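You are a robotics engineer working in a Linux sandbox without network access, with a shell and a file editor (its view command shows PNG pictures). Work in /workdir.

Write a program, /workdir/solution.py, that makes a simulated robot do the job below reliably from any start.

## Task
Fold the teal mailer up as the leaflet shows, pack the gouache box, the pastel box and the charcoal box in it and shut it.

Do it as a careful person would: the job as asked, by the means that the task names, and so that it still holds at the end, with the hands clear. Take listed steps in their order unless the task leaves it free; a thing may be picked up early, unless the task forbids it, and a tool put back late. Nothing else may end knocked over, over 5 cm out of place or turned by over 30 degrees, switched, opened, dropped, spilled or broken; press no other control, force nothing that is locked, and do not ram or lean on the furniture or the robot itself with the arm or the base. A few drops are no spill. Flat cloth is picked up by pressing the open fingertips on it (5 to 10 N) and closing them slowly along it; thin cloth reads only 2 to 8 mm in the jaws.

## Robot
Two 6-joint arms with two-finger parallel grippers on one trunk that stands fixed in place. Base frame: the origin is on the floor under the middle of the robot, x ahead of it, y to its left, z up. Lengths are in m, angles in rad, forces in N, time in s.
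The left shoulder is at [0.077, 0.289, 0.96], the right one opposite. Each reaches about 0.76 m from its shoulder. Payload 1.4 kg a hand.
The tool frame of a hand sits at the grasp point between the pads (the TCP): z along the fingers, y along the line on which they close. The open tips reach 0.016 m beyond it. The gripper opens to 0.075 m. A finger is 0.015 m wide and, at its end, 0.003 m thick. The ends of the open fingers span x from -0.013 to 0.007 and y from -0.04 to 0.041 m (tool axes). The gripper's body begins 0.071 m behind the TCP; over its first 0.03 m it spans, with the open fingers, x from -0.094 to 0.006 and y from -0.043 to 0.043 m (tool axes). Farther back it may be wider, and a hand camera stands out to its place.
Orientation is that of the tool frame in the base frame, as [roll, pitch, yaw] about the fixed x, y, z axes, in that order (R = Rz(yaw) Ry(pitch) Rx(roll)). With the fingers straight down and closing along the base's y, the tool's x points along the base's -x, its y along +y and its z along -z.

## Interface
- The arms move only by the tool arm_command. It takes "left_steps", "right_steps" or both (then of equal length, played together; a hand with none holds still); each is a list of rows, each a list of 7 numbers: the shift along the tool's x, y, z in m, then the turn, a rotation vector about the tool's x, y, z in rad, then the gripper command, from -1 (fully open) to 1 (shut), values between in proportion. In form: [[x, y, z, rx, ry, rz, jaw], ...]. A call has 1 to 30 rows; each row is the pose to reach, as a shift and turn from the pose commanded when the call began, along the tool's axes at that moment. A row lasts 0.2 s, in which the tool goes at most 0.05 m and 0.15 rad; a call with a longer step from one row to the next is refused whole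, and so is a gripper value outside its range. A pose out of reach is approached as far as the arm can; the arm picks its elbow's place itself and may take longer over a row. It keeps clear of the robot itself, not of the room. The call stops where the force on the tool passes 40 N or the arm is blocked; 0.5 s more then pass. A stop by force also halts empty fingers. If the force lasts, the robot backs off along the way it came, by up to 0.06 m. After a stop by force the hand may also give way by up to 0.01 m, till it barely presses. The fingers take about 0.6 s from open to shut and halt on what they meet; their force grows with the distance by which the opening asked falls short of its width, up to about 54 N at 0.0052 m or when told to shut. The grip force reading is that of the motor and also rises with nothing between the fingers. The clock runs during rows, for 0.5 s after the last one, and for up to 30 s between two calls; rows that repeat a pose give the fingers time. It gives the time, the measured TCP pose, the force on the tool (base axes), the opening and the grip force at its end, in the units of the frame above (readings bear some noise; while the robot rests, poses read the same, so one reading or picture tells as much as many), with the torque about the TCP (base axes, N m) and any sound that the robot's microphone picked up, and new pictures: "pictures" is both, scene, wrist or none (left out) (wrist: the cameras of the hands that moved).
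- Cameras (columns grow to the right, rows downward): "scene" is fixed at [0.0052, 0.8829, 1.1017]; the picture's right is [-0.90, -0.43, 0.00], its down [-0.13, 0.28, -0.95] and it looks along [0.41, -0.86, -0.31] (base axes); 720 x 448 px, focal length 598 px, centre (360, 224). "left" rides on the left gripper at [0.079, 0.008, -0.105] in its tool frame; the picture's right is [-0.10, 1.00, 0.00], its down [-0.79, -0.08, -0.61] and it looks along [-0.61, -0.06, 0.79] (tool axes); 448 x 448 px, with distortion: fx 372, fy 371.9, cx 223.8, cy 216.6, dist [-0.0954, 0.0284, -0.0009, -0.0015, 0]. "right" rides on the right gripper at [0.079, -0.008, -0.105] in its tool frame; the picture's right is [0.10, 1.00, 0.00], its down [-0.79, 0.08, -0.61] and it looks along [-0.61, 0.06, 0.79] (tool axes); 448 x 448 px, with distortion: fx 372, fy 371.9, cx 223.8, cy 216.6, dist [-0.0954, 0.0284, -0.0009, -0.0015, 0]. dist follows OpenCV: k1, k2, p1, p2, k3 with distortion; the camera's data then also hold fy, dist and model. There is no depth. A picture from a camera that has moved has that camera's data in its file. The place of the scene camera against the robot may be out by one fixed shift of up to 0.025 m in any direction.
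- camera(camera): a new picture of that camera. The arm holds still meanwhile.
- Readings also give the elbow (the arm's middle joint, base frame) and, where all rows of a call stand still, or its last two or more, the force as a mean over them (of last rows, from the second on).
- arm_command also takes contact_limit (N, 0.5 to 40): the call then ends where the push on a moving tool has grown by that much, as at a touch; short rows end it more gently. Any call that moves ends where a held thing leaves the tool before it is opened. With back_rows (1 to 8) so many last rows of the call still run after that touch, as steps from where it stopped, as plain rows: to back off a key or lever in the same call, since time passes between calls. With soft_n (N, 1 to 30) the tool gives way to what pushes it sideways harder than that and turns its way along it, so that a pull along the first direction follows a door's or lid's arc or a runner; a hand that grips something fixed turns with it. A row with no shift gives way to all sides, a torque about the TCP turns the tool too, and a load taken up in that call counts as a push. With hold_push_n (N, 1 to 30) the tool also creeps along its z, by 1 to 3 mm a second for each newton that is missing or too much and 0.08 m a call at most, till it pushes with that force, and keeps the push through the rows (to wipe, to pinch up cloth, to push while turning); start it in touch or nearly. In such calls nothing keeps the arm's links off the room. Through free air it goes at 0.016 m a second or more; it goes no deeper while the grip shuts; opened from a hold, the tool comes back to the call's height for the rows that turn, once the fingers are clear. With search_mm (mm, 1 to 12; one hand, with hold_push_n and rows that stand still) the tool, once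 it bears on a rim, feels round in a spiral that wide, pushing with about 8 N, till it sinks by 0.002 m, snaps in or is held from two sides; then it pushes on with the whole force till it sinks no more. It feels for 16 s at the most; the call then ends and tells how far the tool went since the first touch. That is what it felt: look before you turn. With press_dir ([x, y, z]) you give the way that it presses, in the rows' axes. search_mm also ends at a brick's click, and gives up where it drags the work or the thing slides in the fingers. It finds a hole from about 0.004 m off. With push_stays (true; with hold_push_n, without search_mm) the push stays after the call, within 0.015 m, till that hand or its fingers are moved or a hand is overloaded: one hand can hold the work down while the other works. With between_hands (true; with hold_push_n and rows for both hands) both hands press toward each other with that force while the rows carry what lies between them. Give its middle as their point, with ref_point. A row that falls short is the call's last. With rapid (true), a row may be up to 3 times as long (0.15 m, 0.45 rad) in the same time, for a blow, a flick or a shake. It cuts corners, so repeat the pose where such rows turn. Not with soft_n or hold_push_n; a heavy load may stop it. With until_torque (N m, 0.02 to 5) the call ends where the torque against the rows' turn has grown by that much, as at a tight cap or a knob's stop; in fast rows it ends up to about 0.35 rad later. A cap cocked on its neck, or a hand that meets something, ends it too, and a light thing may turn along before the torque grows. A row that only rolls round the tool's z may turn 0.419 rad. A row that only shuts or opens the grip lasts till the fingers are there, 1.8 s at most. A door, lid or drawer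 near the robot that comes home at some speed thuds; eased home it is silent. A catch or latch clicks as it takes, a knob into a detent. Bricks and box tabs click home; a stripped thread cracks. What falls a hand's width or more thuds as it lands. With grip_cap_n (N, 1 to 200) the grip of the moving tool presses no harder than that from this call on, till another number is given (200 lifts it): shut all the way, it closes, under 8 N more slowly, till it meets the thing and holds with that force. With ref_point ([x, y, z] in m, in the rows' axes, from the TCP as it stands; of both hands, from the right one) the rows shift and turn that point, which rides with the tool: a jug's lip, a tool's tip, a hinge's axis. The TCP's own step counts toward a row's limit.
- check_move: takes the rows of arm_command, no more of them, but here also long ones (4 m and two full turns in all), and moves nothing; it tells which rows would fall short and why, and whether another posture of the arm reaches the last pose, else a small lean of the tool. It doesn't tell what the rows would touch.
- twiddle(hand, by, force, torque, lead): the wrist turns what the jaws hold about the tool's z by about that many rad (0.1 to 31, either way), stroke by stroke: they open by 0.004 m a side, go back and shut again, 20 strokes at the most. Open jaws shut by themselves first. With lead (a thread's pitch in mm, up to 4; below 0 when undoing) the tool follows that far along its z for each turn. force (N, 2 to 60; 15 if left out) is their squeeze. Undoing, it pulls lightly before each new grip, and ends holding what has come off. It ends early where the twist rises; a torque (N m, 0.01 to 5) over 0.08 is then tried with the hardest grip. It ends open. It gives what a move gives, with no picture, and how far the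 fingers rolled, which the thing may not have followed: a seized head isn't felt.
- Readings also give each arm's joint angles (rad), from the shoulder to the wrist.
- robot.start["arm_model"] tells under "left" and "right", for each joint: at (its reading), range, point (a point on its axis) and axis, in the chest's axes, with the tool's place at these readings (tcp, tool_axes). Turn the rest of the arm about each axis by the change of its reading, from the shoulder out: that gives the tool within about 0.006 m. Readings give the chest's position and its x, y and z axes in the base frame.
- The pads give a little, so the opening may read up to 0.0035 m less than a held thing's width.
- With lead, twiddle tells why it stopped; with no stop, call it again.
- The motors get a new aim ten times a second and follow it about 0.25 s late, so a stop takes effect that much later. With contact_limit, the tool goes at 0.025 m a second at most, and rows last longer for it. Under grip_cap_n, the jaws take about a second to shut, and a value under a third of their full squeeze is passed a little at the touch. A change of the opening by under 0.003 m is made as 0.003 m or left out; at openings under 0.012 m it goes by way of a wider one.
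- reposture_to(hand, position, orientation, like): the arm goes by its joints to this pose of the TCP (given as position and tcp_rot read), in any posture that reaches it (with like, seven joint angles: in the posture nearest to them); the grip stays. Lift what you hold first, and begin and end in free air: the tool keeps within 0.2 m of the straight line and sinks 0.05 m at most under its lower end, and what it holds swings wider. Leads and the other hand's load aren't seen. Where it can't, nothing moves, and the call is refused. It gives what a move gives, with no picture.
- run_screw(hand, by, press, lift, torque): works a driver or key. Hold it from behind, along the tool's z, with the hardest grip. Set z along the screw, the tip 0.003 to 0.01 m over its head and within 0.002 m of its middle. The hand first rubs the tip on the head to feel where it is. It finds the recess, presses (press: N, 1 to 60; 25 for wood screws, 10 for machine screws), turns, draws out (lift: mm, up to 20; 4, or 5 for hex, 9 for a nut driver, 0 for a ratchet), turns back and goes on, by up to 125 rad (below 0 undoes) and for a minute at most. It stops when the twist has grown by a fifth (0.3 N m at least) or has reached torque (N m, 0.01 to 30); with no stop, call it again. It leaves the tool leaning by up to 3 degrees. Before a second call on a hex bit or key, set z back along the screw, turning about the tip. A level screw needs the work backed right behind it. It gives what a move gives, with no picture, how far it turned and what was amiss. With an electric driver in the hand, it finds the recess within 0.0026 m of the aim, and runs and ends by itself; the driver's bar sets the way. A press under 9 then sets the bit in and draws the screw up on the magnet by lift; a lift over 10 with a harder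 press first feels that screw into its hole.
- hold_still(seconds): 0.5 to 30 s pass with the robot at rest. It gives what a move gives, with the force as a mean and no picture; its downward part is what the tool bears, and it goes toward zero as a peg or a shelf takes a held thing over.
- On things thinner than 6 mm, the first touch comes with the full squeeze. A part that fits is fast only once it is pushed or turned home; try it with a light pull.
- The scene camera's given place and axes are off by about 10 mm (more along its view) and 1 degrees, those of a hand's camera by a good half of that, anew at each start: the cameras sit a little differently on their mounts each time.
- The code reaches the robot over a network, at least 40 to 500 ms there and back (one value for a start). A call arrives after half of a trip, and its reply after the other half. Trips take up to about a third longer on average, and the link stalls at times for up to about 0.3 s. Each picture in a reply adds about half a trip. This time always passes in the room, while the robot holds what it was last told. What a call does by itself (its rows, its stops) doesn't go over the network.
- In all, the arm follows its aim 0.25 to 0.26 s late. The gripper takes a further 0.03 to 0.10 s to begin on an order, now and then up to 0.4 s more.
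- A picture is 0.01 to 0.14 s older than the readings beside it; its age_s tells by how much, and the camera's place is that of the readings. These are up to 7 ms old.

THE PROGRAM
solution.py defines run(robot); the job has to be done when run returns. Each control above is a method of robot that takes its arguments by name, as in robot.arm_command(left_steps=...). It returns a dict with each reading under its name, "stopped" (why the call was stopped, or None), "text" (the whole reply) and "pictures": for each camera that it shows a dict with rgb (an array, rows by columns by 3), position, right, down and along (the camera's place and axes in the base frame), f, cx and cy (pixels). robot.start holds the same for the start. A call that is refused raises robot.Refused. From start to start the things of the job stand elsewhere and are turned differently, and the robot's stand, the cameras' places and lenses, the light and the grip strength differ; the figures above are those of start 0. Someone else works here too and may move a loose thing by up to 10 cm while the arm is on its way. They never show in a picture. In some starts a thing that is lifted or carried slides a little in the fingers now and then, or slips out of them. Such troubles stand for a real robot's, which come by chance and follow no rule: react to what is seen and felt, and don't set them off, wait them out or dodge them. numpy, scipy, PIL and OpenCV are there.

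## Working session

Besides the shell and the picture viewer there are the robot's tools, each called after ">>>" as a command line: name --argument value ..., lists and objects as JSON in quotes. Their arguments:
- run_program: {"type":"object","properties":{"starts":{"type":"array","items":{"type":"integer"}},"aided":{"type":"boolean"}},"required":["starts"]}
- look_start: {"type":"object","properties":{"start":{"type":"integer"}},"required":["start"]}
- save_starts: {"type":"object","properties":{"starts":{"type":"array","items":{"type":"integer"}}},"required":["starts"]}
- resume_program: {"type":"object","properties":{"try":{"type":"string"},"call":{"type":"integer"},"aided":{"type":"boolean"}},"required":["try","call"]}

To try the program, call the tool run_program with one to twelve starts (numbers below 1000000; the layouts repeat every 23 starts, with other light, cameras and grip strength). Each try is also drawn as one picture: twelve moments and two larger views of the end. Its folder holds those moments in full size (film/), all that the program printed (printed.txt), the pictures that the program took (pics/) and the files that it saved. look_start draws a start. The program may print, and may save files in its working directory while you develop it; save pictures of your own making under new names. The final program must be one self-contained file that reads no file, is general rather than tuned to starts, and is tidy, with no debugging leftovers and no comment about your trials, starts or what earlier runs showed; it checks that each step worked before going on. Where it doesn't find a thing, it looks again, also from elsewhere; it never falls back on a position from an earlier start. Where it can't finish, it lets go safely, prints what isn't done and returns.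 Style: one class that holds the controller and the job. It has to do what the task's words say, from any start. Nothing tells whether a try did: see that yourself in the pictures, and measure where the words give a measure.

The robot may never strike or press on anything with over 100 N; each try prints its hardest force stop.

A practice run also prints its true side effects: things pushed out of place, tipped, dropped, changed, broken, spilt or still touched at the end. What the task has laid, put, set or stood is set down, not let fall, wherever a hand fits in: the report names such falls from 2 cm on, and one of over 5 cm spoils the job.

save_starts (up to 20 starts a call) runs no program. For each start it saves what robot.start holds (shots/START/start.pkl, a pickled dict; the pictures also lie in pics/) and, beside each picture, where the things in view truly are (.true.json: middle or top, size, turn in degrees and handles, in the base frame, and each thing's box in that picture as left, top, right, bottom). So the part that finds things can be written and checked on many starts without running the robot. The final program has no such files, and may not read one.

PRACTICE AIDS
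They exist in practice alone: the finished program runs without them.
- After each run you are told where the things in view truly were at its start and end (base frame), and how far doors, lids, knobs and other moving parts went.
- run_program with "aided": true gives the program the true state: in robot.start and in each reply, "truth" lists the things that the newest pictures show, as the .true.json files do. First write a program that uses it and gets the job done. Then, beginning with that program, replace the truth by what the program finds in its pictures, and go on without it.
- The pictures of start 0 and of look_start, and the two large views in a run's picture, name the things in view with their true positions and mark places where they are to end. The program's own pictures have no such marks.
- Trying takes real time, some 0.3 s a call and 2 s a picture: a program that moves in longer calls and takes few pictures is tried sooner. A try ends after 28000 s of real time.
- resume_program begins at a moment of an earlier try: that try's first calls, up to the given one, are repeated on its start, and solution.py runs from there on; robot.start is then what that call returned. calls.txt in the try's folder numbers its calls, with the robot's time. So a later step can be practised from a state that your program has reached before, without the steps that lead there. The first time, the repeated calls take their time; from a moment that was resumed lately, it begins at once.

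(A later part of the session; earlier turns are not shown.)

```bash
cd /workdir && cat dev/keys.py dev/ops.py dev/push.py dev/pack.py
```

```text
def moment(a, length=190): return .008 * length / 190 * np.clip(a, -16, 16)
def axes2(h, lean, roll): return Rz(h * DEG) @ Rx(roll * DEG) @ Ry(-lean * DEG) @ DOWN
FLIP = np.diag([-1., 1, 1])

def mirrored(k, s):
    return k if s > 0 else k._replace(tip=FLIP @ k.tip, R=FLIP @ k.R @ np.diag([1., -1, 1]), force=FLIP @ k.force)

def frame(name, angles): return panel_frames({k: v * DEG for k, v in angles.items()})[name]

def touch(name, flat, angles, R, w=0, finger=0, force=0):
    Q, t = frame(name, angles)
    k = key(finger, (Q @ (np.array([*flat, 0]) * MM) + t) / MM, R, w, None if w else .97, Q[:, 2] * force)
    B = (k.tip + (BALLS + BALL_TRAVEL * k.width - TIP) @ R.T - t) @ Q
    n, o = BORDERS[name]; beside = np.maximum((B[:, :2] @ n.T - o).max(-1), 0)
    high = np.where(beside < BALL_RADII, B[:, 2] + np.sqrt(np.maximum(BALL_RADII ** 2 - beside ** 2, 0)), -1)
    return k._replace(tip=k.tip - Q[:, 2] * high[:55].max())

def off(k, *d): return k._replace(tip=k.tip + np.array(d) * MM, force=np.zeros(3))
def hold_key(z, w, push=0): return key(0, (-55, -58, z), (0, 30, 0), w, None if w > 3 else 1, push)
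def ear_key(z, w, push=0, v=25, u=-95): return key(0, (u, v, z), (90, 44, 0), w, None if w > 3 else 1, push)
def swung(k, at, rv): Q = turn(np.array(rv) * DEG); at = np.array(at) * MM; return k._replace(tip=at + Q @ (k.tip - at), R=Q @ k.R)

def back_ear_keys(b):
    return [touch('right back ear', (132, 92), {'back': b + db, 'right back ear': e}, axes2(90, lean, roll), force=moment(e, 62) / .04 * (e > 0))
            for e, db, lean, roll in ((-15, -3, 30, 50), (15, 3, 30, 50), (40, 8, 32, 48), (65, 8, 35, 45), (88, 3, 38, 40), (108, -3, 42, 33), (128, -8, 45, 24), (148, -12, 45, 14))]

def front_ear_keys():
    return [touch('right front ear', (130, -94), {'front': 90, 'right front ear': e}, axes2(90, 18, 20), force=moment(e, 62) / .038 * (e > 0)) for e in (-35, 5, 35, 60, 85, 105, 130, 155)]

def flap_key(u, z, w=0, lean=8, roll=55, f=1, push=0): return key(f, (u, -5, z), axes2(90, lean, roll), w, None if w else .97, push)

def side_keys():
    steps = []
    for phi, top, inner, w, lean, roll in ((20, 5, 5, 0, 8, 55), (35, 8, 8, 25, 8, 52), (50, 8, 8, 45, 10, 50), (70, 8, 8, 55, 14, 50), (88, 12, 10, 60, 18, 48), (90, 40, 12, 62, 20, 46),
                                           (90, 65, 12, 64, 22, 42), (90, 88, 12, 66, 22, 33), (90, 97, 25, 62, 22, 20), (90, 97, 43, 50, 22, 10), (90, 97, 60, 36, 22, 3)):
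        A = {'right outer': phi, 'right top': top, 'right inner': inner}; Q = frame('right inner', A)[0]
        steps.append((key(1, arc('right inner', (214, -5, -1.5), **A), axes2(90, lean, roll), w, None if w else .97, Q[:, 2] * moment(top, 111) / .045), Q))
    return steps

def panel_key(name, angles, flat, slant, w, finger=0, force=(0, 0, 0), bulk=1):
    """Hand in a panel's plane, pointing inward along -u and by `slant` toward -v."""
    Q, t = frame(name, angles); z = np.array([-math.cos(slant * DEG), -math.sin(slant * DEG), 0]); y = np.array([0, 0, bulk])
    return key(finger * bulk, (Q @ (np.array(flat) * MM) + t) / MM, Q @ np.c_[np.cross(y, z), y, z], w, None if w > 3 else 1, Q @ force)

def tuck_keys(b, l, t0, slant=15, turns=(40, 65, 90, 115)):
    K = lambda t, u, w, dl=0: panel_key('tuck', {'back': b, 'lid': l + dl, 'tuck': t}, (u, 272, 1.5), slant, w)
    return [K(t0, 130, 60), K(t0, 62, 60), K(t0, 62, 3)] + [K(t, 62, 3) for t in turns]

def wing_keys(b, l, slant=20, bulk=1):
    K = lambda u, z, w, dl, f=(0, 0, 0): panel_key('lid', {'back': b, 'lid': l + dl}, (u, 180, z), slant, w, 1, f, bulk)
    return [K(175, -22, 20, 0), K(128, -22, 20, 0), K(128, 8, 25, 10, (0, 0, 1.5)), K(120, 28, 40, 12, (-1, 0, 1.5)), K(104, 40, 60, 8, (-2, 0, 1)), K(84, 42, 62, 0, (-2, 0, 0)), K(66, 37, 46, 0, (-1.5, 0, 0)), K(52, 26, 29, 0), K(50, 11, 10, 0)]

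def corner_key(b, l, t, ra=34, rb=32, gap=0):
    A = arc('lid', (0, 241 - ra, -.5), back=b, lid=l); B = arc('tuck', (0, 241 + rb, -.5 - gap), back=b, lid=l, tuck=t); d = A - B
    return key(0, (A + B) / 2, (180, 0, -math.degrees(math.atan2(d[2], d[1]))), np.linalg.norm(d) - 1)

def tuck_pinch(l, t, w, back=0, z=1.5, slant=45, u=25): return panel_key('tuck', {'back': 90, 'lid': l, 'tuck': t}, (u + back * math.cos(slant * DEG), 275 + back * math.sin(slant * DEG), z), slant, w)
def wing_key(l, w, lean=25, roll=50, force=1): return touch('right wing', (126, 198), {'back': 90, 'lid': l, 'right wing': w}, axes2(90, lean, roll), force=force * moment(w, 105) / .039 * (w > 0))
WING = ((-22, 0, 22, 52), (15, 7, 25, 50), (45, 8, 30, 48), (75, 4, 35, 45), (100, -2, 40, 40), (122, -6, 44, 32), (142, -9, 46, 24), (160, -11, 46, 18))
def wing_steps(l, more=0):
    return [touch('right wing', (133, 188), {'back': 90, 'lid': l + dl, 'right wing': w + more * (w > 150)}, axes2(90, lean, roll), force=moment(w, 105) / .046 * (w > 0)) for w, dl, lean, roll in WING]
def front_key(z, w, push=0, lean=45): return key(0, (-52, -58, z), (0, lean, 0), w, None if w > 3 else 1, push)
def corner(l, t, roll, lean=42, rb=38, gap=0, w=None):
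    B = arc('tuck', (0, 241 + rb, -.5 - gap), back=90, lid=l, tuck=t); C = arc('lid', (0, 241, -.5), back=90, lid=l)
    d, n = np.array([0, math.cos(roll * DEG), -math.sin(roll * DEG)]), np.array([0, math.cos(l * DEG), math.sin(l * DEG)])
    w = w or (C - B) @ n / (d @ n)
    return key(0, B + d * w / 2, axes2(180, lean, roll), w - 1)
def W(c, k, s=1): return moved(mirrored(k, s), *c.belief.mailer())
def T(c, keys, s): return [(W(c, k, s), np.eye(3)) for k in keys]
def hands(s): return ('right', 'left') if s > 0 else ('left', 'right')

def grab(c, s):
    h = hands(s)[1]
    c.swing(h, W(c, hold_key(110, 40), s)); c.move(h, W(c, hold_key(40, 40), s), hold=1, exact=1)
    c.move(h, W(c, hold_key(40, 3), s), hold=1, grip_cap_n=200); c.tips('grab', h)

def let_go(c, h, up=70):
    k = c.where(h); c.move(h, k._replace(width=.04, jaw=-.07), hold=1); c.shift(h, UP * up * MM)

def carry(c, h, held, x, y, yaw):
    p0 = c.belief.x[POSE][[0, 1, 5]]; p1 = np.array([x, y, yaw * DEG])
    at = lambda p, z: moved(off(held, 0, 0, z), np.array([*p[:2], TABLE_Z]), Rz(p[2]))
    c.move(h, at(p0, 12), speed=.06)
    c.move(h, *[at(p0 + (p1 - p0) * t, 12) for t in np.linspace(0, 1, 9)[1:]], speed=.08, spin=.4)
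    c.move(h, at(p1, 0)._replace(force=-10 * UP), speed=.03, pictures='scene'); c.say(c.pose()); c.sync(); c.tips('down', h)

def ears(c, s):
    h = hands(s)[0]; n = h + ' '
    be, fe = back_ear_keys(c.angle('back wall')), front_ear_keys()
    c.swing(h, W(c, off(be[0], 45, 5, 25), s)); c.move(h, W(c, off(be[0], 0, 0, 0), s), speed=.08); c.tips('behind', h)
    c.trace(h, T(c, be[1:], s), tag='be'); c.call('hold_still', seconds=4)
    c.move(h, *[W(c, k, s) for k in (off(be[6], 0, -5, 0), off(be[5], 0, -10, 5), off(be[4], 10, -15, 15), off(be[3], 50, -35, 60))], pictures='scene'); c.tips('off', h)
    c.S[n + 'back ear'] = 88
    c.swing(h, W(c, off(fe[0], 20, 0, 60), s)); c.move(h, W(c, off(fe[0], 0, 0, 0), s), speed=.08)
    c.trace(h, T(c, fe[1:], s), tag='fe'); c.call('hold_still', seconds=4)
    c.move(h, *[W(c, off(fe[i], 0, 0, 0), s) for i in (6, 5, 4)], W(c, off(fe[3], 10, 5, 0), s), W(c, off(fe[3], 40, 0, 70), s), pictures='scene'); c.tips('off', h)
    c.S[n + 'front ear'] = 88

def pinch_ear(c):
    c.sync()
    b = c.S['back'] = c.angle('back wall'); E = lambda z, w, a, push=0: W(c, swung(ear_key(z, w), (0, 59, 1.5), (a - 90, 0, 0))._replace(force=-push * UP))
    c.swing('left', W(c, off(swung(ear_key(35, 40), (0, 59, 1.5), (b - 90, 0, 0)), 0, -40, 55))); c.move('left', E(35, 40, b), hold=1, exact=1)
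    c.move('left', E(35, 3, b), hold=1, grip_cap_n=200); c.tips('ear', 'left')
    c.move('left', E(35, 3, 93), speed=.04); c.move('left', E(35, 3, 94, 15), pictures='scene'); c.tips('upright', 'left'); c.S['back'] = 90

def lean_lid(c):
    K = lambda a, d=0, f=0: W(c, key(0, arc('lid', (30, 225, 3 + d), back=92, lid=a), (90, 55, 0), 0, .97, frame('lid', {'back': 92, 'lid': a})[0][:, 2] * -f))
    c.swing('right', K(0, 30)); c.move('right', K(0), K(-15, 0, 2), K(-33, 0, 3), speed=.06, pictures='scene'); c.tips('lid', 'right')
    c.call('hold_still', seconds=3); c.move('right', K(-20), K(0, 30), pictures='scene'); c.tips('lid', 'right'); c.S['lid'] = -10

def side(c, s, held):
    h, g = hands(s); K = lambda *a, **kw: W(c, flap_key(*a, **kw), s)
    c.swing(h, K(262, 45)); c.move(h, K(262, 7), speed=.06)
    c.move(g, W(c, off(swung(held, (-98, 0, 0), (0, -4, 0)), 0, 0, 1), s), speed=.06, pictures='scene'); c.tips('lift', g, h)
    c.move(h, K(226, 7), K(213, 16), speed=.06)
    c.move(g, W(c, swung(held, held.tip / MM, (0, 3, 0))._replace(force=-18 * UP), s), speed=.05, pictures='scene'); c.tips('down', g, h); c.sync()
    c.trace(h, [(W(c, k, s), Q if s > 0 else FLIP @ Q @ FLIP) for k, Q in side_keys()], tag='s')
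    squeeze(c, s)

def wall_key(z, w, u=94.5): return key(0, (u, -5, z), axes2(90, 22, 0), w, None if w > 10 else 1)

def squeeze(c, s):
    h = hands(s)[0]
    c.move(h, W(c, wall_key(28, 26, 88), s), W(c, wall_key(13, 28, 87), s), speed=.04, exact=1); c.tips('ready', h)
    c.move(h, W(c, wall_key(13, 18, 92), s), W(c, wall_key(13, 10), s), speed=.02, hold=3, pictures='scene'); c.tips('squeeze', h)
    c.S.update({f'{h} {n}': 90 for n in ('outer', 'top', 'inner')})

def back_wall(c):
    R = lambda v, z, push=0, roll=55, u=28: c.K(0, (u, v, z), (0, 0, roll), 0, .97, push)
    L = lambda v, z, push=0, roll=-55, w=45, u=0: c.K(-1, (u, v, z), (0, 0, roll), w, None if w else .97, push)
    c.move('left', L(315, 5, roll=-50, w=0), speed=.03, hold=1, exact=1)
    c.move('left', L(291, 6, roll=-50, w=0), speed=.04)
    c.move('left', L(272, 46, roll=-52, w=0), L(268, 48), speed=.05)
    c.move('left', L(118, 48), speed=.06, pictures='scene'); c.tips('under', 'left')
    Q = lambda a: Rx(a * DEG)
    step = lambda v, a, more=0: (L(*arc('back', (0, v, -1.5), back=a)[1:], Q(a)[:, 2] * (moment(a) / (v - 59) / MM + 1.5 + more), w=45 if a < 100 else 20 if a < 110 else 0), Q(a))
    c.trace('left', [step(*x) for x in ((120, 48), (116, 60), (114, 75), (114, 90), (114, 105))], tag='b', also=['right'])
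    k = c.aim['right']; c.move('right', k._replace(R=R(0, 0, roll=73).R)); c.sync()
    c.trace('left', [step(114, 120), step(114, 134), step(114, 146, 1), step(114, 153, 2), step(114, 156, 3)], tag='b', also=['right']); c.call('hold_still', seconds=5); c.angle('back wall'); c.tips('held')
    B = lambda a: L(*arc('back', (0, 114, -1.5), back=a)[1:], w=0)
    c.move('left', *map(B, (140, 125, 110, 90, 70)), L(130, 60, w=0), L(190, 60, w=0), speed=.1, pictures='scene'); c.tips('back', 'left')
    c.move('right', R(-30, 45, roll=65), R(-62, 58), R(-110, 62), R(-130, 90), speed=.1, pictures='scene'); c.tips('off', 'right')

def hold_front(c, s):
    h = hands(s)[1]; K = lambda *a: W(c, front_key(*a), s)
    c.swing(h, K(100, 30)); c.move(h, K(46, 30), hold=1, exact=1); c.move(h, K(46, 3), hold=2, grip_cap_n=200); c.move(h, K(46, 3, 8), pictures='scene'); c.sync(); c.tips('hold', h)

def fold_wing(c, s):
    h = hands(s)[0]; l = c.angle('lid'); K = wing_steps(l)
    c.swing(h, W(c, off(K[0], 50, 0, 20), s)); c.move(h, W(c, K[0], s), speed=.08)
    c.trace(h, T(c, K[1:], s), tag='w'); c.call('hold_still', seconds=4); c.angle('lid'); c.tips('held')
    c.move(h, *[W(c, off(K[i], 0, 0, 0), s) for i in (6, 5, 4)], W(c, off(K[3], 10, 0, 0), s), W(c, off(K[3], 50, -10, 20), s), pictures='scene'); c.tips('off', h)
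    c.S[h + ' wing'] = 92

def fold_tuck(c):
    h = 'right'; l = c.angle('lid'); K = lambda *a: W(c, tuck_pinch(*a))
    c.swing(h, K(l, 45, 70, 45, -18)); c.move(h, K(l, 45, 70, 0, -18), exact=1, pictures='scene'); c.tips('over', h)
    c.move(h, K(l, 42, 40, 0, -12), K(l, 42, 20, 0, -3), speed=.04, loose=9); c.move(h, K(l, 42, 3), hold=2, grip_cap_n=200, pictures='scene'); c.tips('pinched', h)
    for a, t in ((l - 2, 75), (-30, 95), (-35, 114)):
        c.move(h, K(a, t, 3), spin=.4, speed=.06, pictures='scene'); c.tips(f'tuck{t}', h)
    c.call('hold_still', seconds=4)
    c.move(h, K(-28, 90, 3), K(-15, 66, 3), K(0, 62, 3), K(14, 60, 3), speed=.06, pictures='scene'); c.tips('forward', h); c.call('hold_still', seconds=2)
    c.move(h, K(2, 60, 3), speed=.06); c.move(h, K(2, 60, 30), hold=1); c.move(h, K(2, 60, 30, 50), pictures='scene'); c.tips('off', h)
    c.S.update(lid=c.angle('lid'), tuck=60)

def shut(c):
    h = 'right'; l, t = c.angle('lid'), c.angle('tuck flap')
    def K(l, t, roll, w=None, f=1):
        k = corner(l, t, roll, w=w); A = {'back': 90, 'lid': l, 'tuck': t}
        return W(c, k._replace(force=f * (frame('tuck', A)[0][:, 2] * 2.6 + frame('lid', A)[0][:, 2] * 1.6 * (t > 90)))), np.eye(3)
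    c.swing(h, W(c, off(corner(l, t, 15, w=52), 0, 0, 25))); c.move(h, K(l, t, 15, 52, 0)[0], speed=.05)
    c.trace(h, [K(6, 78, 15, 50, .5), K(12, 95, 15), K(22, 110, 8), K(36, 112, -5), K(48, 112, -16), K(56, 112, -24), K(63, 112, -31), K(71, 112, -36)], speed=.05, tag='c', loose=9)
    A = lambda l, s=79, d=0: arc('lid', (0, 126 + s, -.5 - d), back=90, lid=l)
    P = lambda l, roll, w, push=0, s=79, d=0: W(c, key(-1, A(l, s, d), axes2(180, 42, roll), w, None, frame('lid', {'back': 90, 'lid': l})[0][:, 2] * push))
    c.move(h, P(72, -25, 47, 3), P(74, -10, 52, 3), speed=.05, pictures='scene', loose=9); c.tips('B off', h)
    for l, push in ((80, 4), (87, 6), (92, 9)):
        c.move(h, P(l, 12, 50, push), speed=.05, pictures='scene', loose=9); c.tips(f'press{l}', h)
    c.call('hold_still', seconds=6); c.move(h, P(90, 12, 50, 0, d=60), pictures='scene'); c.tips('off', h)
from scipy.optimize import linprog

def push_options():
    """Places on the flat blank's rim to push at: point, outward normal, the blank's twist about its origin per metre."""
    middle, gyration, options = np.array([0, 0.052]), 0.14, []
    spots = [((40, -125.5), (0, -1)), ((80, -125.5), (0, -1)), ((105, -123.5), (0, -1)), ((149, -88), (1, 0)), ((200, -55), (0, -1)), ((238, -31), (1, 0)),
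             ((238, 31), (1, 0)), ((200, 55), (0, 1)), ((149, 88), (1, 0)), ((144, 195), (1, 0)), ((118, 222), (.33, .94)), ((82, 265), (1, 0)), ((40, 300.5), (0, 1)), ((5, 300.5), (0, 1))]
    for s in (1, -1):
        for p, n in spots:
            p, n = np.array(p) * (s, 1) * MM, unit(n) * (s, 1)
            for slant in (-0.25, 0, 0.25):
                f, r = -Rz(slant)[:2, :2] @ n, p - middle
                spin = (r[0] * f[1] - r[1] * f[0]) / gyration ** 2
                way = f + spin * np.array([-r[1], r[0]])
                options.append([*p, *n, *np.r_[f + spin * np.array([middle[1], -middle[0]]), spin] / np.linalg.norm(way)])
    return np.array(options)

PUSHES = push_options()

def carried(twist, s, p):
    """Where a point of the blank gets to after s of a constant twist."""
    a = twist[2] * s + 1e-9
    c, d = math.sin(a) / a, (1 - math.cos(a)) / a
    return Rz(a) @ p + s * np.array([c * twist[0] - d * twist[1], d * twist[0] + c * twist[1], 0])

def push_to(c, x, y, yaw):
    last = None
    for _ in range(10):
        c.sync(); o, M = c.belief.mailer()
        dyaw = wrap(yaw * DEG - c.belief.x[POSE][5]); d = Rz(-dyaw / 2) @ M.T @ (np.array([x, y, TABLE_Z]) - o)
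        c.say('push', c.pose())
        if np.linalg.norm(d) < .015 and abs(dyaw) < .06: break
        plans = []
        for k, (u, v, nu, nv, *tw) in enumerate(PUSHES):
            p, n = np.array([u, v, 0]), np.array([nu, nv, 0])
            path = np.array([o + M @ (p + .016 * n)] + [o + M @ carried(tw, s, p + .004 * n) for s in np.arange(0, .161, .02)])
            best = None
            for h in HANDS:
                az = math.degrees(math.atan2(path[3, 1] - .3 * SIDE[h], path[3, 0] - BASE_X))
                for lean in (2, 25):
                    R = hand_axes(az, lean)
                    if lean > 5 and unit(path[3] - path[1]) @ Rz(az * DEG)[:, 0] > .3: continue
                    q, m = solve_arm(h, np.r_[path[:1] + .04 * UP, path] - R @ TIP, R)
                    m = np.minimum(m, (platform(body_balls(h, q, 0.)) - .015) * 10)
                    ok = int(np.cumprod(m > .12).sum())
                    if ok >= 5 and (best is None or ok > best[0]): best = (ok, h, R)
            if best: plans.append((k, path[0], (best[0] - 3) * .02, *best[1:]))
        T = PUSHES[[p[0] for p in plans], 4:].T * [[1], [1], [.17]]
        res = linprog(np.r_[np.ones(len(plans)), np.full(6, 4.)], A_eq=np.c_[T, np.eye(3), -np.eye(3)], b_eq=[*d[:2], dyaw * .17])
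        i = int(res.x[:-6].argmax()); k, start, most, h, R = plans[i]; s = min(res.x[i], most)
        u, v, nu, nv, *tw = PUSHES[k]; p = np.array([u + .004 * nu, v + .004 * nv, 0])
        c.say('   ', h, (PUSHES[k, :4] * 1000).round(), round(s, 3), res.x[res.x > 1e-3], len(plans), 'expect', (o + M @ carried(tw, s, np.zeros(3)))[:2], round((c.belief.x[POSE][5] + tw[2] * s) / DEG))
        at = lambda p, push=0: Key(p, R, 0., .97, -push * UP)
        if last == OTHER[h]: c.park(last)
        last = h
        c.swing(h, at(start + .04 * UP)); c.move(h, at(start + .008 * UP)); c.move(h, at(start, 3), speed=.03)
        c.move(h, *[at(o + M @ carried(tw, t, p), 3) for t in np.linspace(0, s + .004, 2 + int(s / .015))], speed=.08); c.tips('pushed', h)
        c.move(h, at(c.where(h).tip + .05 * UP))
    if last: c.park(last)

def platform(B):
    d = np.stack([B[..., 0] - .157, np.abs(B[..., 2] - .847) - .047], -1)
    return (np.linalg.norm(np.maximum(d, 0), axis=-1) + np.minimum(d.max(-1), 0) - BODY_RADII)[..., :-3].min(-1)
BL = [(np.array([.724, -.328, .87]), 0., np.array([.1, .21, .135]))]
TRAY = {'front': 90, 'back': 90, 'lid': -21, 'tuck': 14, **{f'{a} {b}': 90 for a in HANDS for b in ('front ear', 'back ear', 'outer', 'top', 'inner')}}
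def pack(c, name, z0):
    h = 'right'; t = c.truth[name]; x, y, _ = t['centre']; size = np.array(t['size']) / MM
    G = lambda z, w, head, jaw=None: key(0, (x / MM, y / MM, 740 + z), (head, 15), w, jaw)
    head = max((t['yaw'], t['yaw'] + 180), key=lambda a: solve_arm(h, G(4, 75, a).tip, G(4, 75, a).R)[1])
    c.swing(h, G(60, 75, head)); c.move(h, G(4, 75, head), exact=1); f0 = c.call('hold_still', seconds=.5)
    c.move(h, G(4, size[1], head, 1), hold=9, grip_cap_n=20); w = c.reply['right_gripper_width'] / MM; c.say(name, 'w', w, c.reply['right_grasp_force'])
    c.move(h, G(110, w, head, 1)); f1 = c.call('hold_still', seconds=.5); c.say(f0['right_ft_force'], f1['right_ft_force'])
    P = lambda z, w, jaw=None, push=0: c.K(0, (0, 2, z), (180, 15), w, jaw, push)
    c.move(h, P(110, w, 1)); c.move(h, P(z0 + 14, w, 1), exact=1); c.tips('in', h)
    c.move(h, P(z0 + 4, w, 1, 3), speed=.03, hold=1, pictures='scene'); c.tips('down', h)
    c.move(h, P(z0 + 4, w + 9), hold=2, grip_cap_n=200); c.move(h, P(110, w + 9), pictures='wrist'); c.say(c.truth[name]); c.sync()
```

```bash
cd /workdir && for f in e21 e22 e24 e25 e26 e27 e28 e29 e30 e31 e32 e33 e34 e35 e36 e37; do echo "#### $f"; cat dev/$f.py; done
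```

```text
#### e21
def prebend(c, h, name, spot, heading, span, tilt=32):
    """spot: inner fingertip; heading: such that the hand's left finger is the inner one (tilt>0) """
    s = 1 if tilt > 0 else -1
    inward = Rz(heading * DEG)[:, 1] * s
    K = lambda z, t, w, jaw=None, back=0, push=0: c.K(s, np.array([*spot, z]) + inward * back, (heading, 2, -t * s), w, jaw, push)
    c.swing(h, K(40, -2.8, 75, back=3))
    c.move(h, K(10, -2.8, 75, back=3), hold=1)
    c.move(h, K(3, -2.8, 75, back=3, push=8), speed=0.03, hold=1); c.tips('press', h)
    c.move(h, K(3, -2.8, span + 1.5, push=8), hold=1); c.tips('near', h)
    w = span + .5
    c.move(h, K(3, -1.5, w, push=24))
    c.move(h, K(3, -1.5, w, 1, push=24), hold=1, grip_cap_n=18); c.tips('grip', h)
    w = c.reply[h + '_gripper_width'] * 1000
    c.move(h, *[K(3, a, w, 1, push=24) for a in (10, 20, abs(tilt))], spin=0.4); c.tips('roll', h)
    c.move(h, K(3, abs(tilt), 75, back=1, push=10), hold=1, grip_cap_n=200); c.tips('open', h)
    c.move(h, K(15, abs(tilt), 75, back=1), K(50, 0, 75))

def exp(c):
    c.restore('023_start1/a')
    push_to(c, .395, .05, 8)
    c.sync(); c.checkpoint('w')
    prebend(c, 'right', 'front wall', (-45, -57), 0, 66.5)
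    c.park('right'); c.sync()
    prebend(c, 'left', 'tuck', (0, 236), 0, 64.5, -32)
    c.sync(); c.tips('end'); c.say(c.pose()); c.checkpoint('p')
#### e22
def moment(a): return .007 * min(a, 10.4 + .35 * a)

def exp(c):
    c.restore('030_start1/p')
    L = lambda v, z, push=0, roll=-45, u=-25: c.K(0, (u, v, z), (0, 0, roll), 0, .97, push)
    R = lambda v, z, push=0, roll=55, u=28: c.K(0, (u, v, z), (0, 0, roll), 0, .97, push)
    c.swing('left', L(-5, 50)); c.move('left', L(-5, 12)); c.move('left', L(-5, 3, 20), speed=.03); c.tips('hold', 'left')
    c.swing('right', R(-145, 45)); c.move('right', R(-145, 12)); c.move('right', R(-145, 4), speed=.03, hold=1, exact=1); c.tips('low', 'right')
    c.move('right', R(-116, 5), speed=.04, pictures='scene'); c.tips('in', 'right')
    Q = lambda a: Rx(-a * DEG)
    F = lambda a, s=.052: Q(a)[:, 2] * moment(a) / s
    steps = [(R(-109, 18, F(25, .066)), Q(25)), (R(-99, 33, F(40, .06)), Q(40))]
    steps += [(R(*arc('front', (0, -111, -1.5), front=a)[1:], F(a)), Q(a)) for a in (55, 70, 85, 100, 115, 130, 145, 160)]
    c.trace('right', steps, tag='f', also=['left'])
    c.move('left', L(20, 20), L(60, 50), L(315, 60, roll=-42), L(315, 12, roll=-42), pictures='scene'); c.tips('left off', 'right'); c.sync()
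    c.checkpoint('f')
    L = lambda v, z, push=0, roll=-55, u=0: c.K(0, (u, v, z), (0, 0, roll), 0, .97, push)
    c.move('left', L(315, 4, roll=-42), speed=.03, hold=1, exact=1); c.tips('low', 'left')
    c.move('left', L(290, 5, roll=-42), speed=.04, pictures='scene'); c.tips('in', 'left')
    Q = lambda a: Rx(a * DEG)
    steps = [(L(278, 30, roll=-48), Q(10)), (L(262, 60), Q(20)), (L(245, 100), Q(30))]
    for v, a, lid in ((275, 27, 15), (241, 36, 16), (216, 45, 16), (190, 55, 15), (150, 68, 8), (114, 80, 0), (114, 95, 0), (114, 110, 0), (114, 125, 0), (114, 140, 0), (114, 152, 0)):
        p = arc('tuck' if v > 241 else 'lid' if v > 126 else 'back', (0, v, -1.5), back=a, lid=lid, tuck=13)
        steps.append((L(*p[1:], Q(a)[:, 2] * moment(a) / (v - 59) / MM), Q(a)))
    c.trace('left', steps, tag='b', also=['right'])
    B = lambda a: L(*arc('back', (0, 114, -1.5), back=a)[1:])
    c.move('left', *map(B, (130, 110, 90, 70)), L(130, 60), speed=.1, pictures='scene'); c.tips('back', 'left')
    c.move('right', R(-15, 35), R(-50, 80), R(-120, 90), speed=.08, pictures='scene'); c.tips('off', 'right')
    c.call('hold_still', seconds=10); c.call('camera', camera='scene'); c.tips('10s'); c.say(c.pose()); c.checkpoint('b')
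#### e24
def moment(a): return .007 * min(a, 10.4 + .35 * a)

def exp(c):
    c.restore('032_start1/f')
    R = lambda v, z, push=0, roll=55, u=28: c.K(0, (u, v, z), (0, 0, roll), 0, .97, push)
    L = lambda v, z, push=0, roll=-55, w=45, u=0: c.K(-1, (u, v, z), (0, 0, roll), w, None if w else .97, push)
    c.move('left', L(315, 5, roll=-42, w=0), speed=.03, hold=1, exact=1); c.tips('low', 'left')
    c.move('left', L(288, 6, roll=-42, w=0), speed=.04, pictures='scene'); c.tips('in', 'left')
    c.move('left', L(272, 46, roll=-48, w=0), L(268, 48), speed=.05, pictures='scene'); c.tips('open', 'left')
    for v in (235, 205, 175, 145, 118):
        c.move('left', L(v, 48), speed=.06)
    Q = lambda a: Rx(a * DEG)
    steps = []
    for v, a in ((120, 48), (116, 60), (114, 75), (114, 90), (114, 105), (114, 120), (114, 133), (114, 146)):
        p = arc('back', (0, v, -1.5), back=a)
        steps.append((L(*p[1:], Q(a)[:, 2] * moment(a) / (v - 59) / MM, w=45 if a < 100 else 20), Q(a)))
    c.trace('left', steps, )
    B = lambda a: L(*arc('back', (0, 114, -1.5), back=a)[1:], w=20)
    top = c.aim['left']
    for dwell, more in ((3, 0), (6, 0), (12, 0), (24, 0), (10, 6), (20, 6)):
        c.move('left', top._replace(force=top.force + more * c.belief.mailer()[1] @ Q(146)[:, 2])); c.call('hold_still', seconds=dwell); c.call('camera', camera='scene'); c.tips(f'held {dwell}', 'left', 'right')
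        c.move('left', *map(B, (130, 110, 90, 70, 60)), speed=.1, pictures='scene'); c.tips('back')
        c.move('left', *map(B, (70, 90, 110, 130)), speed=.1)
    c.move('left', *map(B, (110, 90, 70)), L(130, 60, w=20), speed=.1, pictures='scene'); c.tips('back', 'left')
    c.move('right', R(-25, 45), R(-60, 75), R(-120, 90), speed=.08, pictures='scene'); c.tips('off', 'right')
    c.call('hold_still', seconds=20); c.call('camera', camera='scene'); c.tips('20s'); c.say(c.pose())
#### e25
def exp(c):
    c.resume('034', 211); c.S = S = {'front': 88, 'back': 80, 'tuck': 14}
    c.sync(); c.park('right'); c.move('left', c.K(0, (0, 190, 60), (0, 0, -55), 20))
    c.say([card_room(c, 'left', W(c, hold_key(z, 40)), S) for z in (110, 40)])
    grab(c, 1); carry(c, 1, .45, .12, -90)
    ears(c, 1, S); c.say(c.pose())
#### e26
def exp(c):
    c.resume('036', 243); c.S = S = {'front': 90, 'back': 70, 'tuck': 14, 'right back ear': 70, 'right front ear': 67}
    side(c, 1, S); c.say(c.pose())
#### e27
def exp(c):
    c.restore('032_start1/f'); back_wall(c); c.S = S = {'front': 88, 'back': c.angle('back wall'), 'tuck': 14}
    c.sync(); c.park('right')
    grab(c, 1); carry(c, 1, .45, .12, -90); S['back'] = c.angle('back wall')
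    ears(c, 1, S); c.say(c.pose())
    S.update({'back': c.angle('back wall'), 'right back ear': 85, 'right front ear': 88}); c.sync()
    side(c, 1, S); c.say(c.pose())
#### e28
def exp(c):
    c.restore('032_start1/f'); c.blocks = [(np.array([.724, -.328, .87]), 0., np.array([.1, .21, .135]))]; c.fresh = []; c.sync()
    back_wall(c); c.S = {'front': 88, 'back': c.angle('back wall'), 'tuck': 14}
    c.sync(); c.park('right')
    grab(c, 1); carry(c, 'left', hold_key(40, 3), .44, .11, -90); c.S['back'] = c.angle('back wall')
    ears(c, 1); c.say(c.pose()); let_go(c, 'left'); c.park('left'); c.sync(); grab(c, -1)
    ears(c, -1); pinch_ear(c); let_go(c, 'right'); c.sync(); c.tips('free')
    side(c, 1, ear_key(35, 3)); c.say(c.pose())
#### e29
BL = [(np.array([.724, -.328, .87]), 0., np.array([.1, .21, .135]))]
def exp(c):
    c.resume('041', 241); c.blocks = BL; c.S = {'front': 90, 'back': 64, 'tuck': 14, **{f'{a} {b} ear': 88 for a in HANDS for b in ('front', 'back')}}
    pinch_ear(c); let_go(c, 'right'); lean_lid(c); c.sync(); c.tips('free')
    side(c, 1, swung(ear_key(35, 3), (0, 59, 1.5), (4, 0, 0))); c.say(c.pose())
#### e30
BL = [(np.array([.724, -.328, .87]), 0., np.array([.1, .21, .135]))]
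def rep(c, tag):
    c.call('camera', camera='scene'); c.tips(tag, 'right'); c.say('     ', [c.truth['right ' + n]['now'] for n in ('outer wall', 'wall top', 'inner wall')], [l for l in c.log[-2][1]['text'].split('\n') if 'sound' in l or 'click' in l])
def exp(c):
    c.resume('042', 273); c.blocks = BL; h = 'right'
    K = lambda u, z, w, roll=0, jaw=None, f=0: W(c, key(f, (u, -5, z), axes2(90, 22, roll), w, jaw))
    c.move(h, K(88, 30, 26), hold=1); c.move(h, K(85, 12, 32), speed=.04, exact=1); rep(c, 'low')
    for w in (22, 17, 13):
        c.move(h, K(101 - w / 2 - 1, 14, w), hold=2); rep(c, f'w{w}')
    c.move(h, K(94, 14, 12, 0, 1), hold=3); rep(c, 'shut')
    c.move(h, K(94, 14, 12, 10, 1), hold=3); rep(c, 'roll')
    c.move(h, K(94, 14, 12, 0, 1), hold=3); rep(c, 'unroll')
    c.move(h, K(90, 14, 26), hold=3); rep(c, 'open')
#### e31
BL = [(np.array([.724, -.328, .87]), 0., np.array([.1, .21, .135]))]
def exp(c):
    c.resume('042', 271); c.blocks = BL; c.S = {'front': 90, 'back': 90, 'lid': -21, 'tuck': 14, **{f'{a} {b} ear': 90 for a in HANDS for b in ('front', 'back')}}
    squeeze(c, 1); let_go(c, 'left'); c.park('left'); c.sync()
    carry(c, 'right', wall_key(13, 10), .44, .04, -90)
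    side(c, -1, mirrored(wall_key(13, 10), -1)); c.say(c.pose())
    let_go(c, 'left', 90); c.park('left'); let_go(c, 'right', 90); c.park('right'); c.call('camera', camera='scene'); c.tips('end')
#### e32
BL = [(np.array([.724, -.328, .87]), 0., np.array([.1, .21, .135]))]
def press_top(c, s):
    h = hands(s)[0]; K = lambda z, push=0: W(c, flap_key(82, z, f=0, push=push), s)
    c.swing(h, K(100)); c.move(h, K(76), exact=1)
    for push in (4, 10, 18):
        r = c.move(h, K(70, push), speed=.03, hold=1, pictures='scene'); c.tips(f'top{push}', h)
    c.move(h, K(100), pictures='scene'); c.tips('off', h)

def exp(c):
    c.resume('045', 306); c.blocks = BL
    c.S = {'front': 90, 'back': 90, 'lid': -21, 'tuck': 14, **{f'{a} {b}': 90 for a in HANDS for b in ('front ear', 'back ear', 'outer', 'top', 'inner')}}
    c.sync(); press_top(c, 1); c.park('right'); c.sync(); press_top(c, -1); c.park('left'); c.sync(); c.tips('end')
    c.say({n: t['now'] for n, t in c.truth.items() if 'now' in t})
#### e33
BL = [(np.array([.724, -.328, .87]), 0., np.array([.1, .21, .135]))]
def exp(c):
    c.resume('046', 323); c.blocks = BL
    c.S = {'front': 90, 'back': 90, 'lid': -21, 'tuck': 14, **{f'{a} {b}': 90 for a in HANDS for b in ('front ear', 'back ear', 'outer', 'top', 'inner')}}
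    c.sync(); s = -1; h = 'left'; K = lambda z, w, push=0: W(c, wall_key(z, w)._replace(force=-push * UP), s)
    c.swing(h, K(100, 30)); c.move(h, K(26, 30), exact=1); c.tips('in', h)
    c.move(h, K(26, 10), hold=2, grip_cap_n=6); c.tips('grip', h)
    for z, push in ((20, 4), (14, 8), (10, 14)):
        c.move(h, K(z, 10, push), speed=.03, hold=1, pictures='scene'); c.tips(f'wipe{push}', h)
    c.move(h, K(12, 30), hold=1, grip_cap_n=200); c.move(h, K(100, 30)); c.park(h)
    c.sync(); c.tips('end')
    c.say({n: t['now'] for n, t in c.truth.items() if 'now' in t})
#### e34
BL = [(np.array([.724, -.328, .87]), 0., np.array([.1, .21, .135]))]
TRAY = {'front': 90, 'back': 90, 'lid': -21, 'tuck': 14, **{f'{a} {b}': 90 for a in HANDS for b in ('front ear', 'back ear', 'outer', 'top', 'inner')}}
def pack(c, name, z0):
    h = 'right'; t = c.truth[name]; x, y, _ = t['centre']; size = np.array(t['size']) / MM
    G = lambda z, w, head, jaw=None: key(0, (x / MM, y / MM, 740 + z), (head, 15), w, jaw)
    head = max((t['yaw'], t['yaw'] + 180), key=lambda a: solve_arm(h, G(4, 75, a).tip, G(4, 75, a).R)[1])
    c.swing(h, G(60, 75, head)); c.move(h, G(4, 75, head), exact=1); f0 = c.call('hold_still', seconds=.5)
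    c.move(h, G(4, size[1], head, 1), hold=3, grip_cap_n=20); w = c.reply['right_gripper_width'] / MM; c.say(name, 'w', w, c.reply['right_grasp_force'])
    c.move(h, G(110, w, head, 1)); f1 = c.call('hold_still', seconds=.5); c.say(f0['right_ft_force'], f1['right_ft_force'])
    P = lambda z, w, jaw=None, push=0: c.K(0, (0, 2, z), (180, 15), w, jaw, push)
    c.move(h, P(110, w, 1)); c.move(h, P(z0 + 14, w, 1), exact=1); c.tips('in', h)
    c.move(h, P(z0 + 4, w, 1, 3), speed=.03, hold=1, pictures='scene'); c.tips('down', h)
    c.move(h, P(z0 + 4, w + 9), hold=2, grip_cap_n=200); c.move(h, P(110, w + 9), pictures='wrist'); c.say(c.truth[name]); c.sync()

def exp(c):
    c.resume('047', 334); c.blocks = BL; c.S = dict(TRAY); c.sync()
    for name, z in (('gouache box', 3), ('pastel box', 20), ('charcoal box', 37)): pack(c, name, z)
    c.park('right'); c.sync(); c.tips('end')
#### e35
def exp(c):
    c.resume('049', 376); c.blocks = BL; c.S = dict(TRAY); c.sync()
    pack(c, 'charcoal box', 37)
    c.park('right'); c.sync(); c.tips('end')
#### e36
def exp(c):
    c.resume('050', 391); c.blocks = BL; c.S = dict(TRAY); c.sync()
    hold_front(c, -1); fold_wing(c, -1); c.park('left'); let_go(c, 'right'); c.park('right'); c.sync()
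    hold_front(c, 1); fold_wing(c, 1); c.say('WINGS', c.calls); fold_tuck(c); c.say('TUCK', c.calls, c.pose())
#### e37
def exp(c):
    c.resume('053', 454); c.blocks = BL; c.S = {**TRAY, 'lid': -2, 'tuck': 64, 'left wing': 92, 'right wing': 92}; c.sync()
    shut(c); c.park('right'); c.call('hold_still', seconds=20); c.call('camera', camera='scene'); c.tips('end')
    c.say({n: t['now'] for n, t in c.truth.items() if 'now' in t})
```

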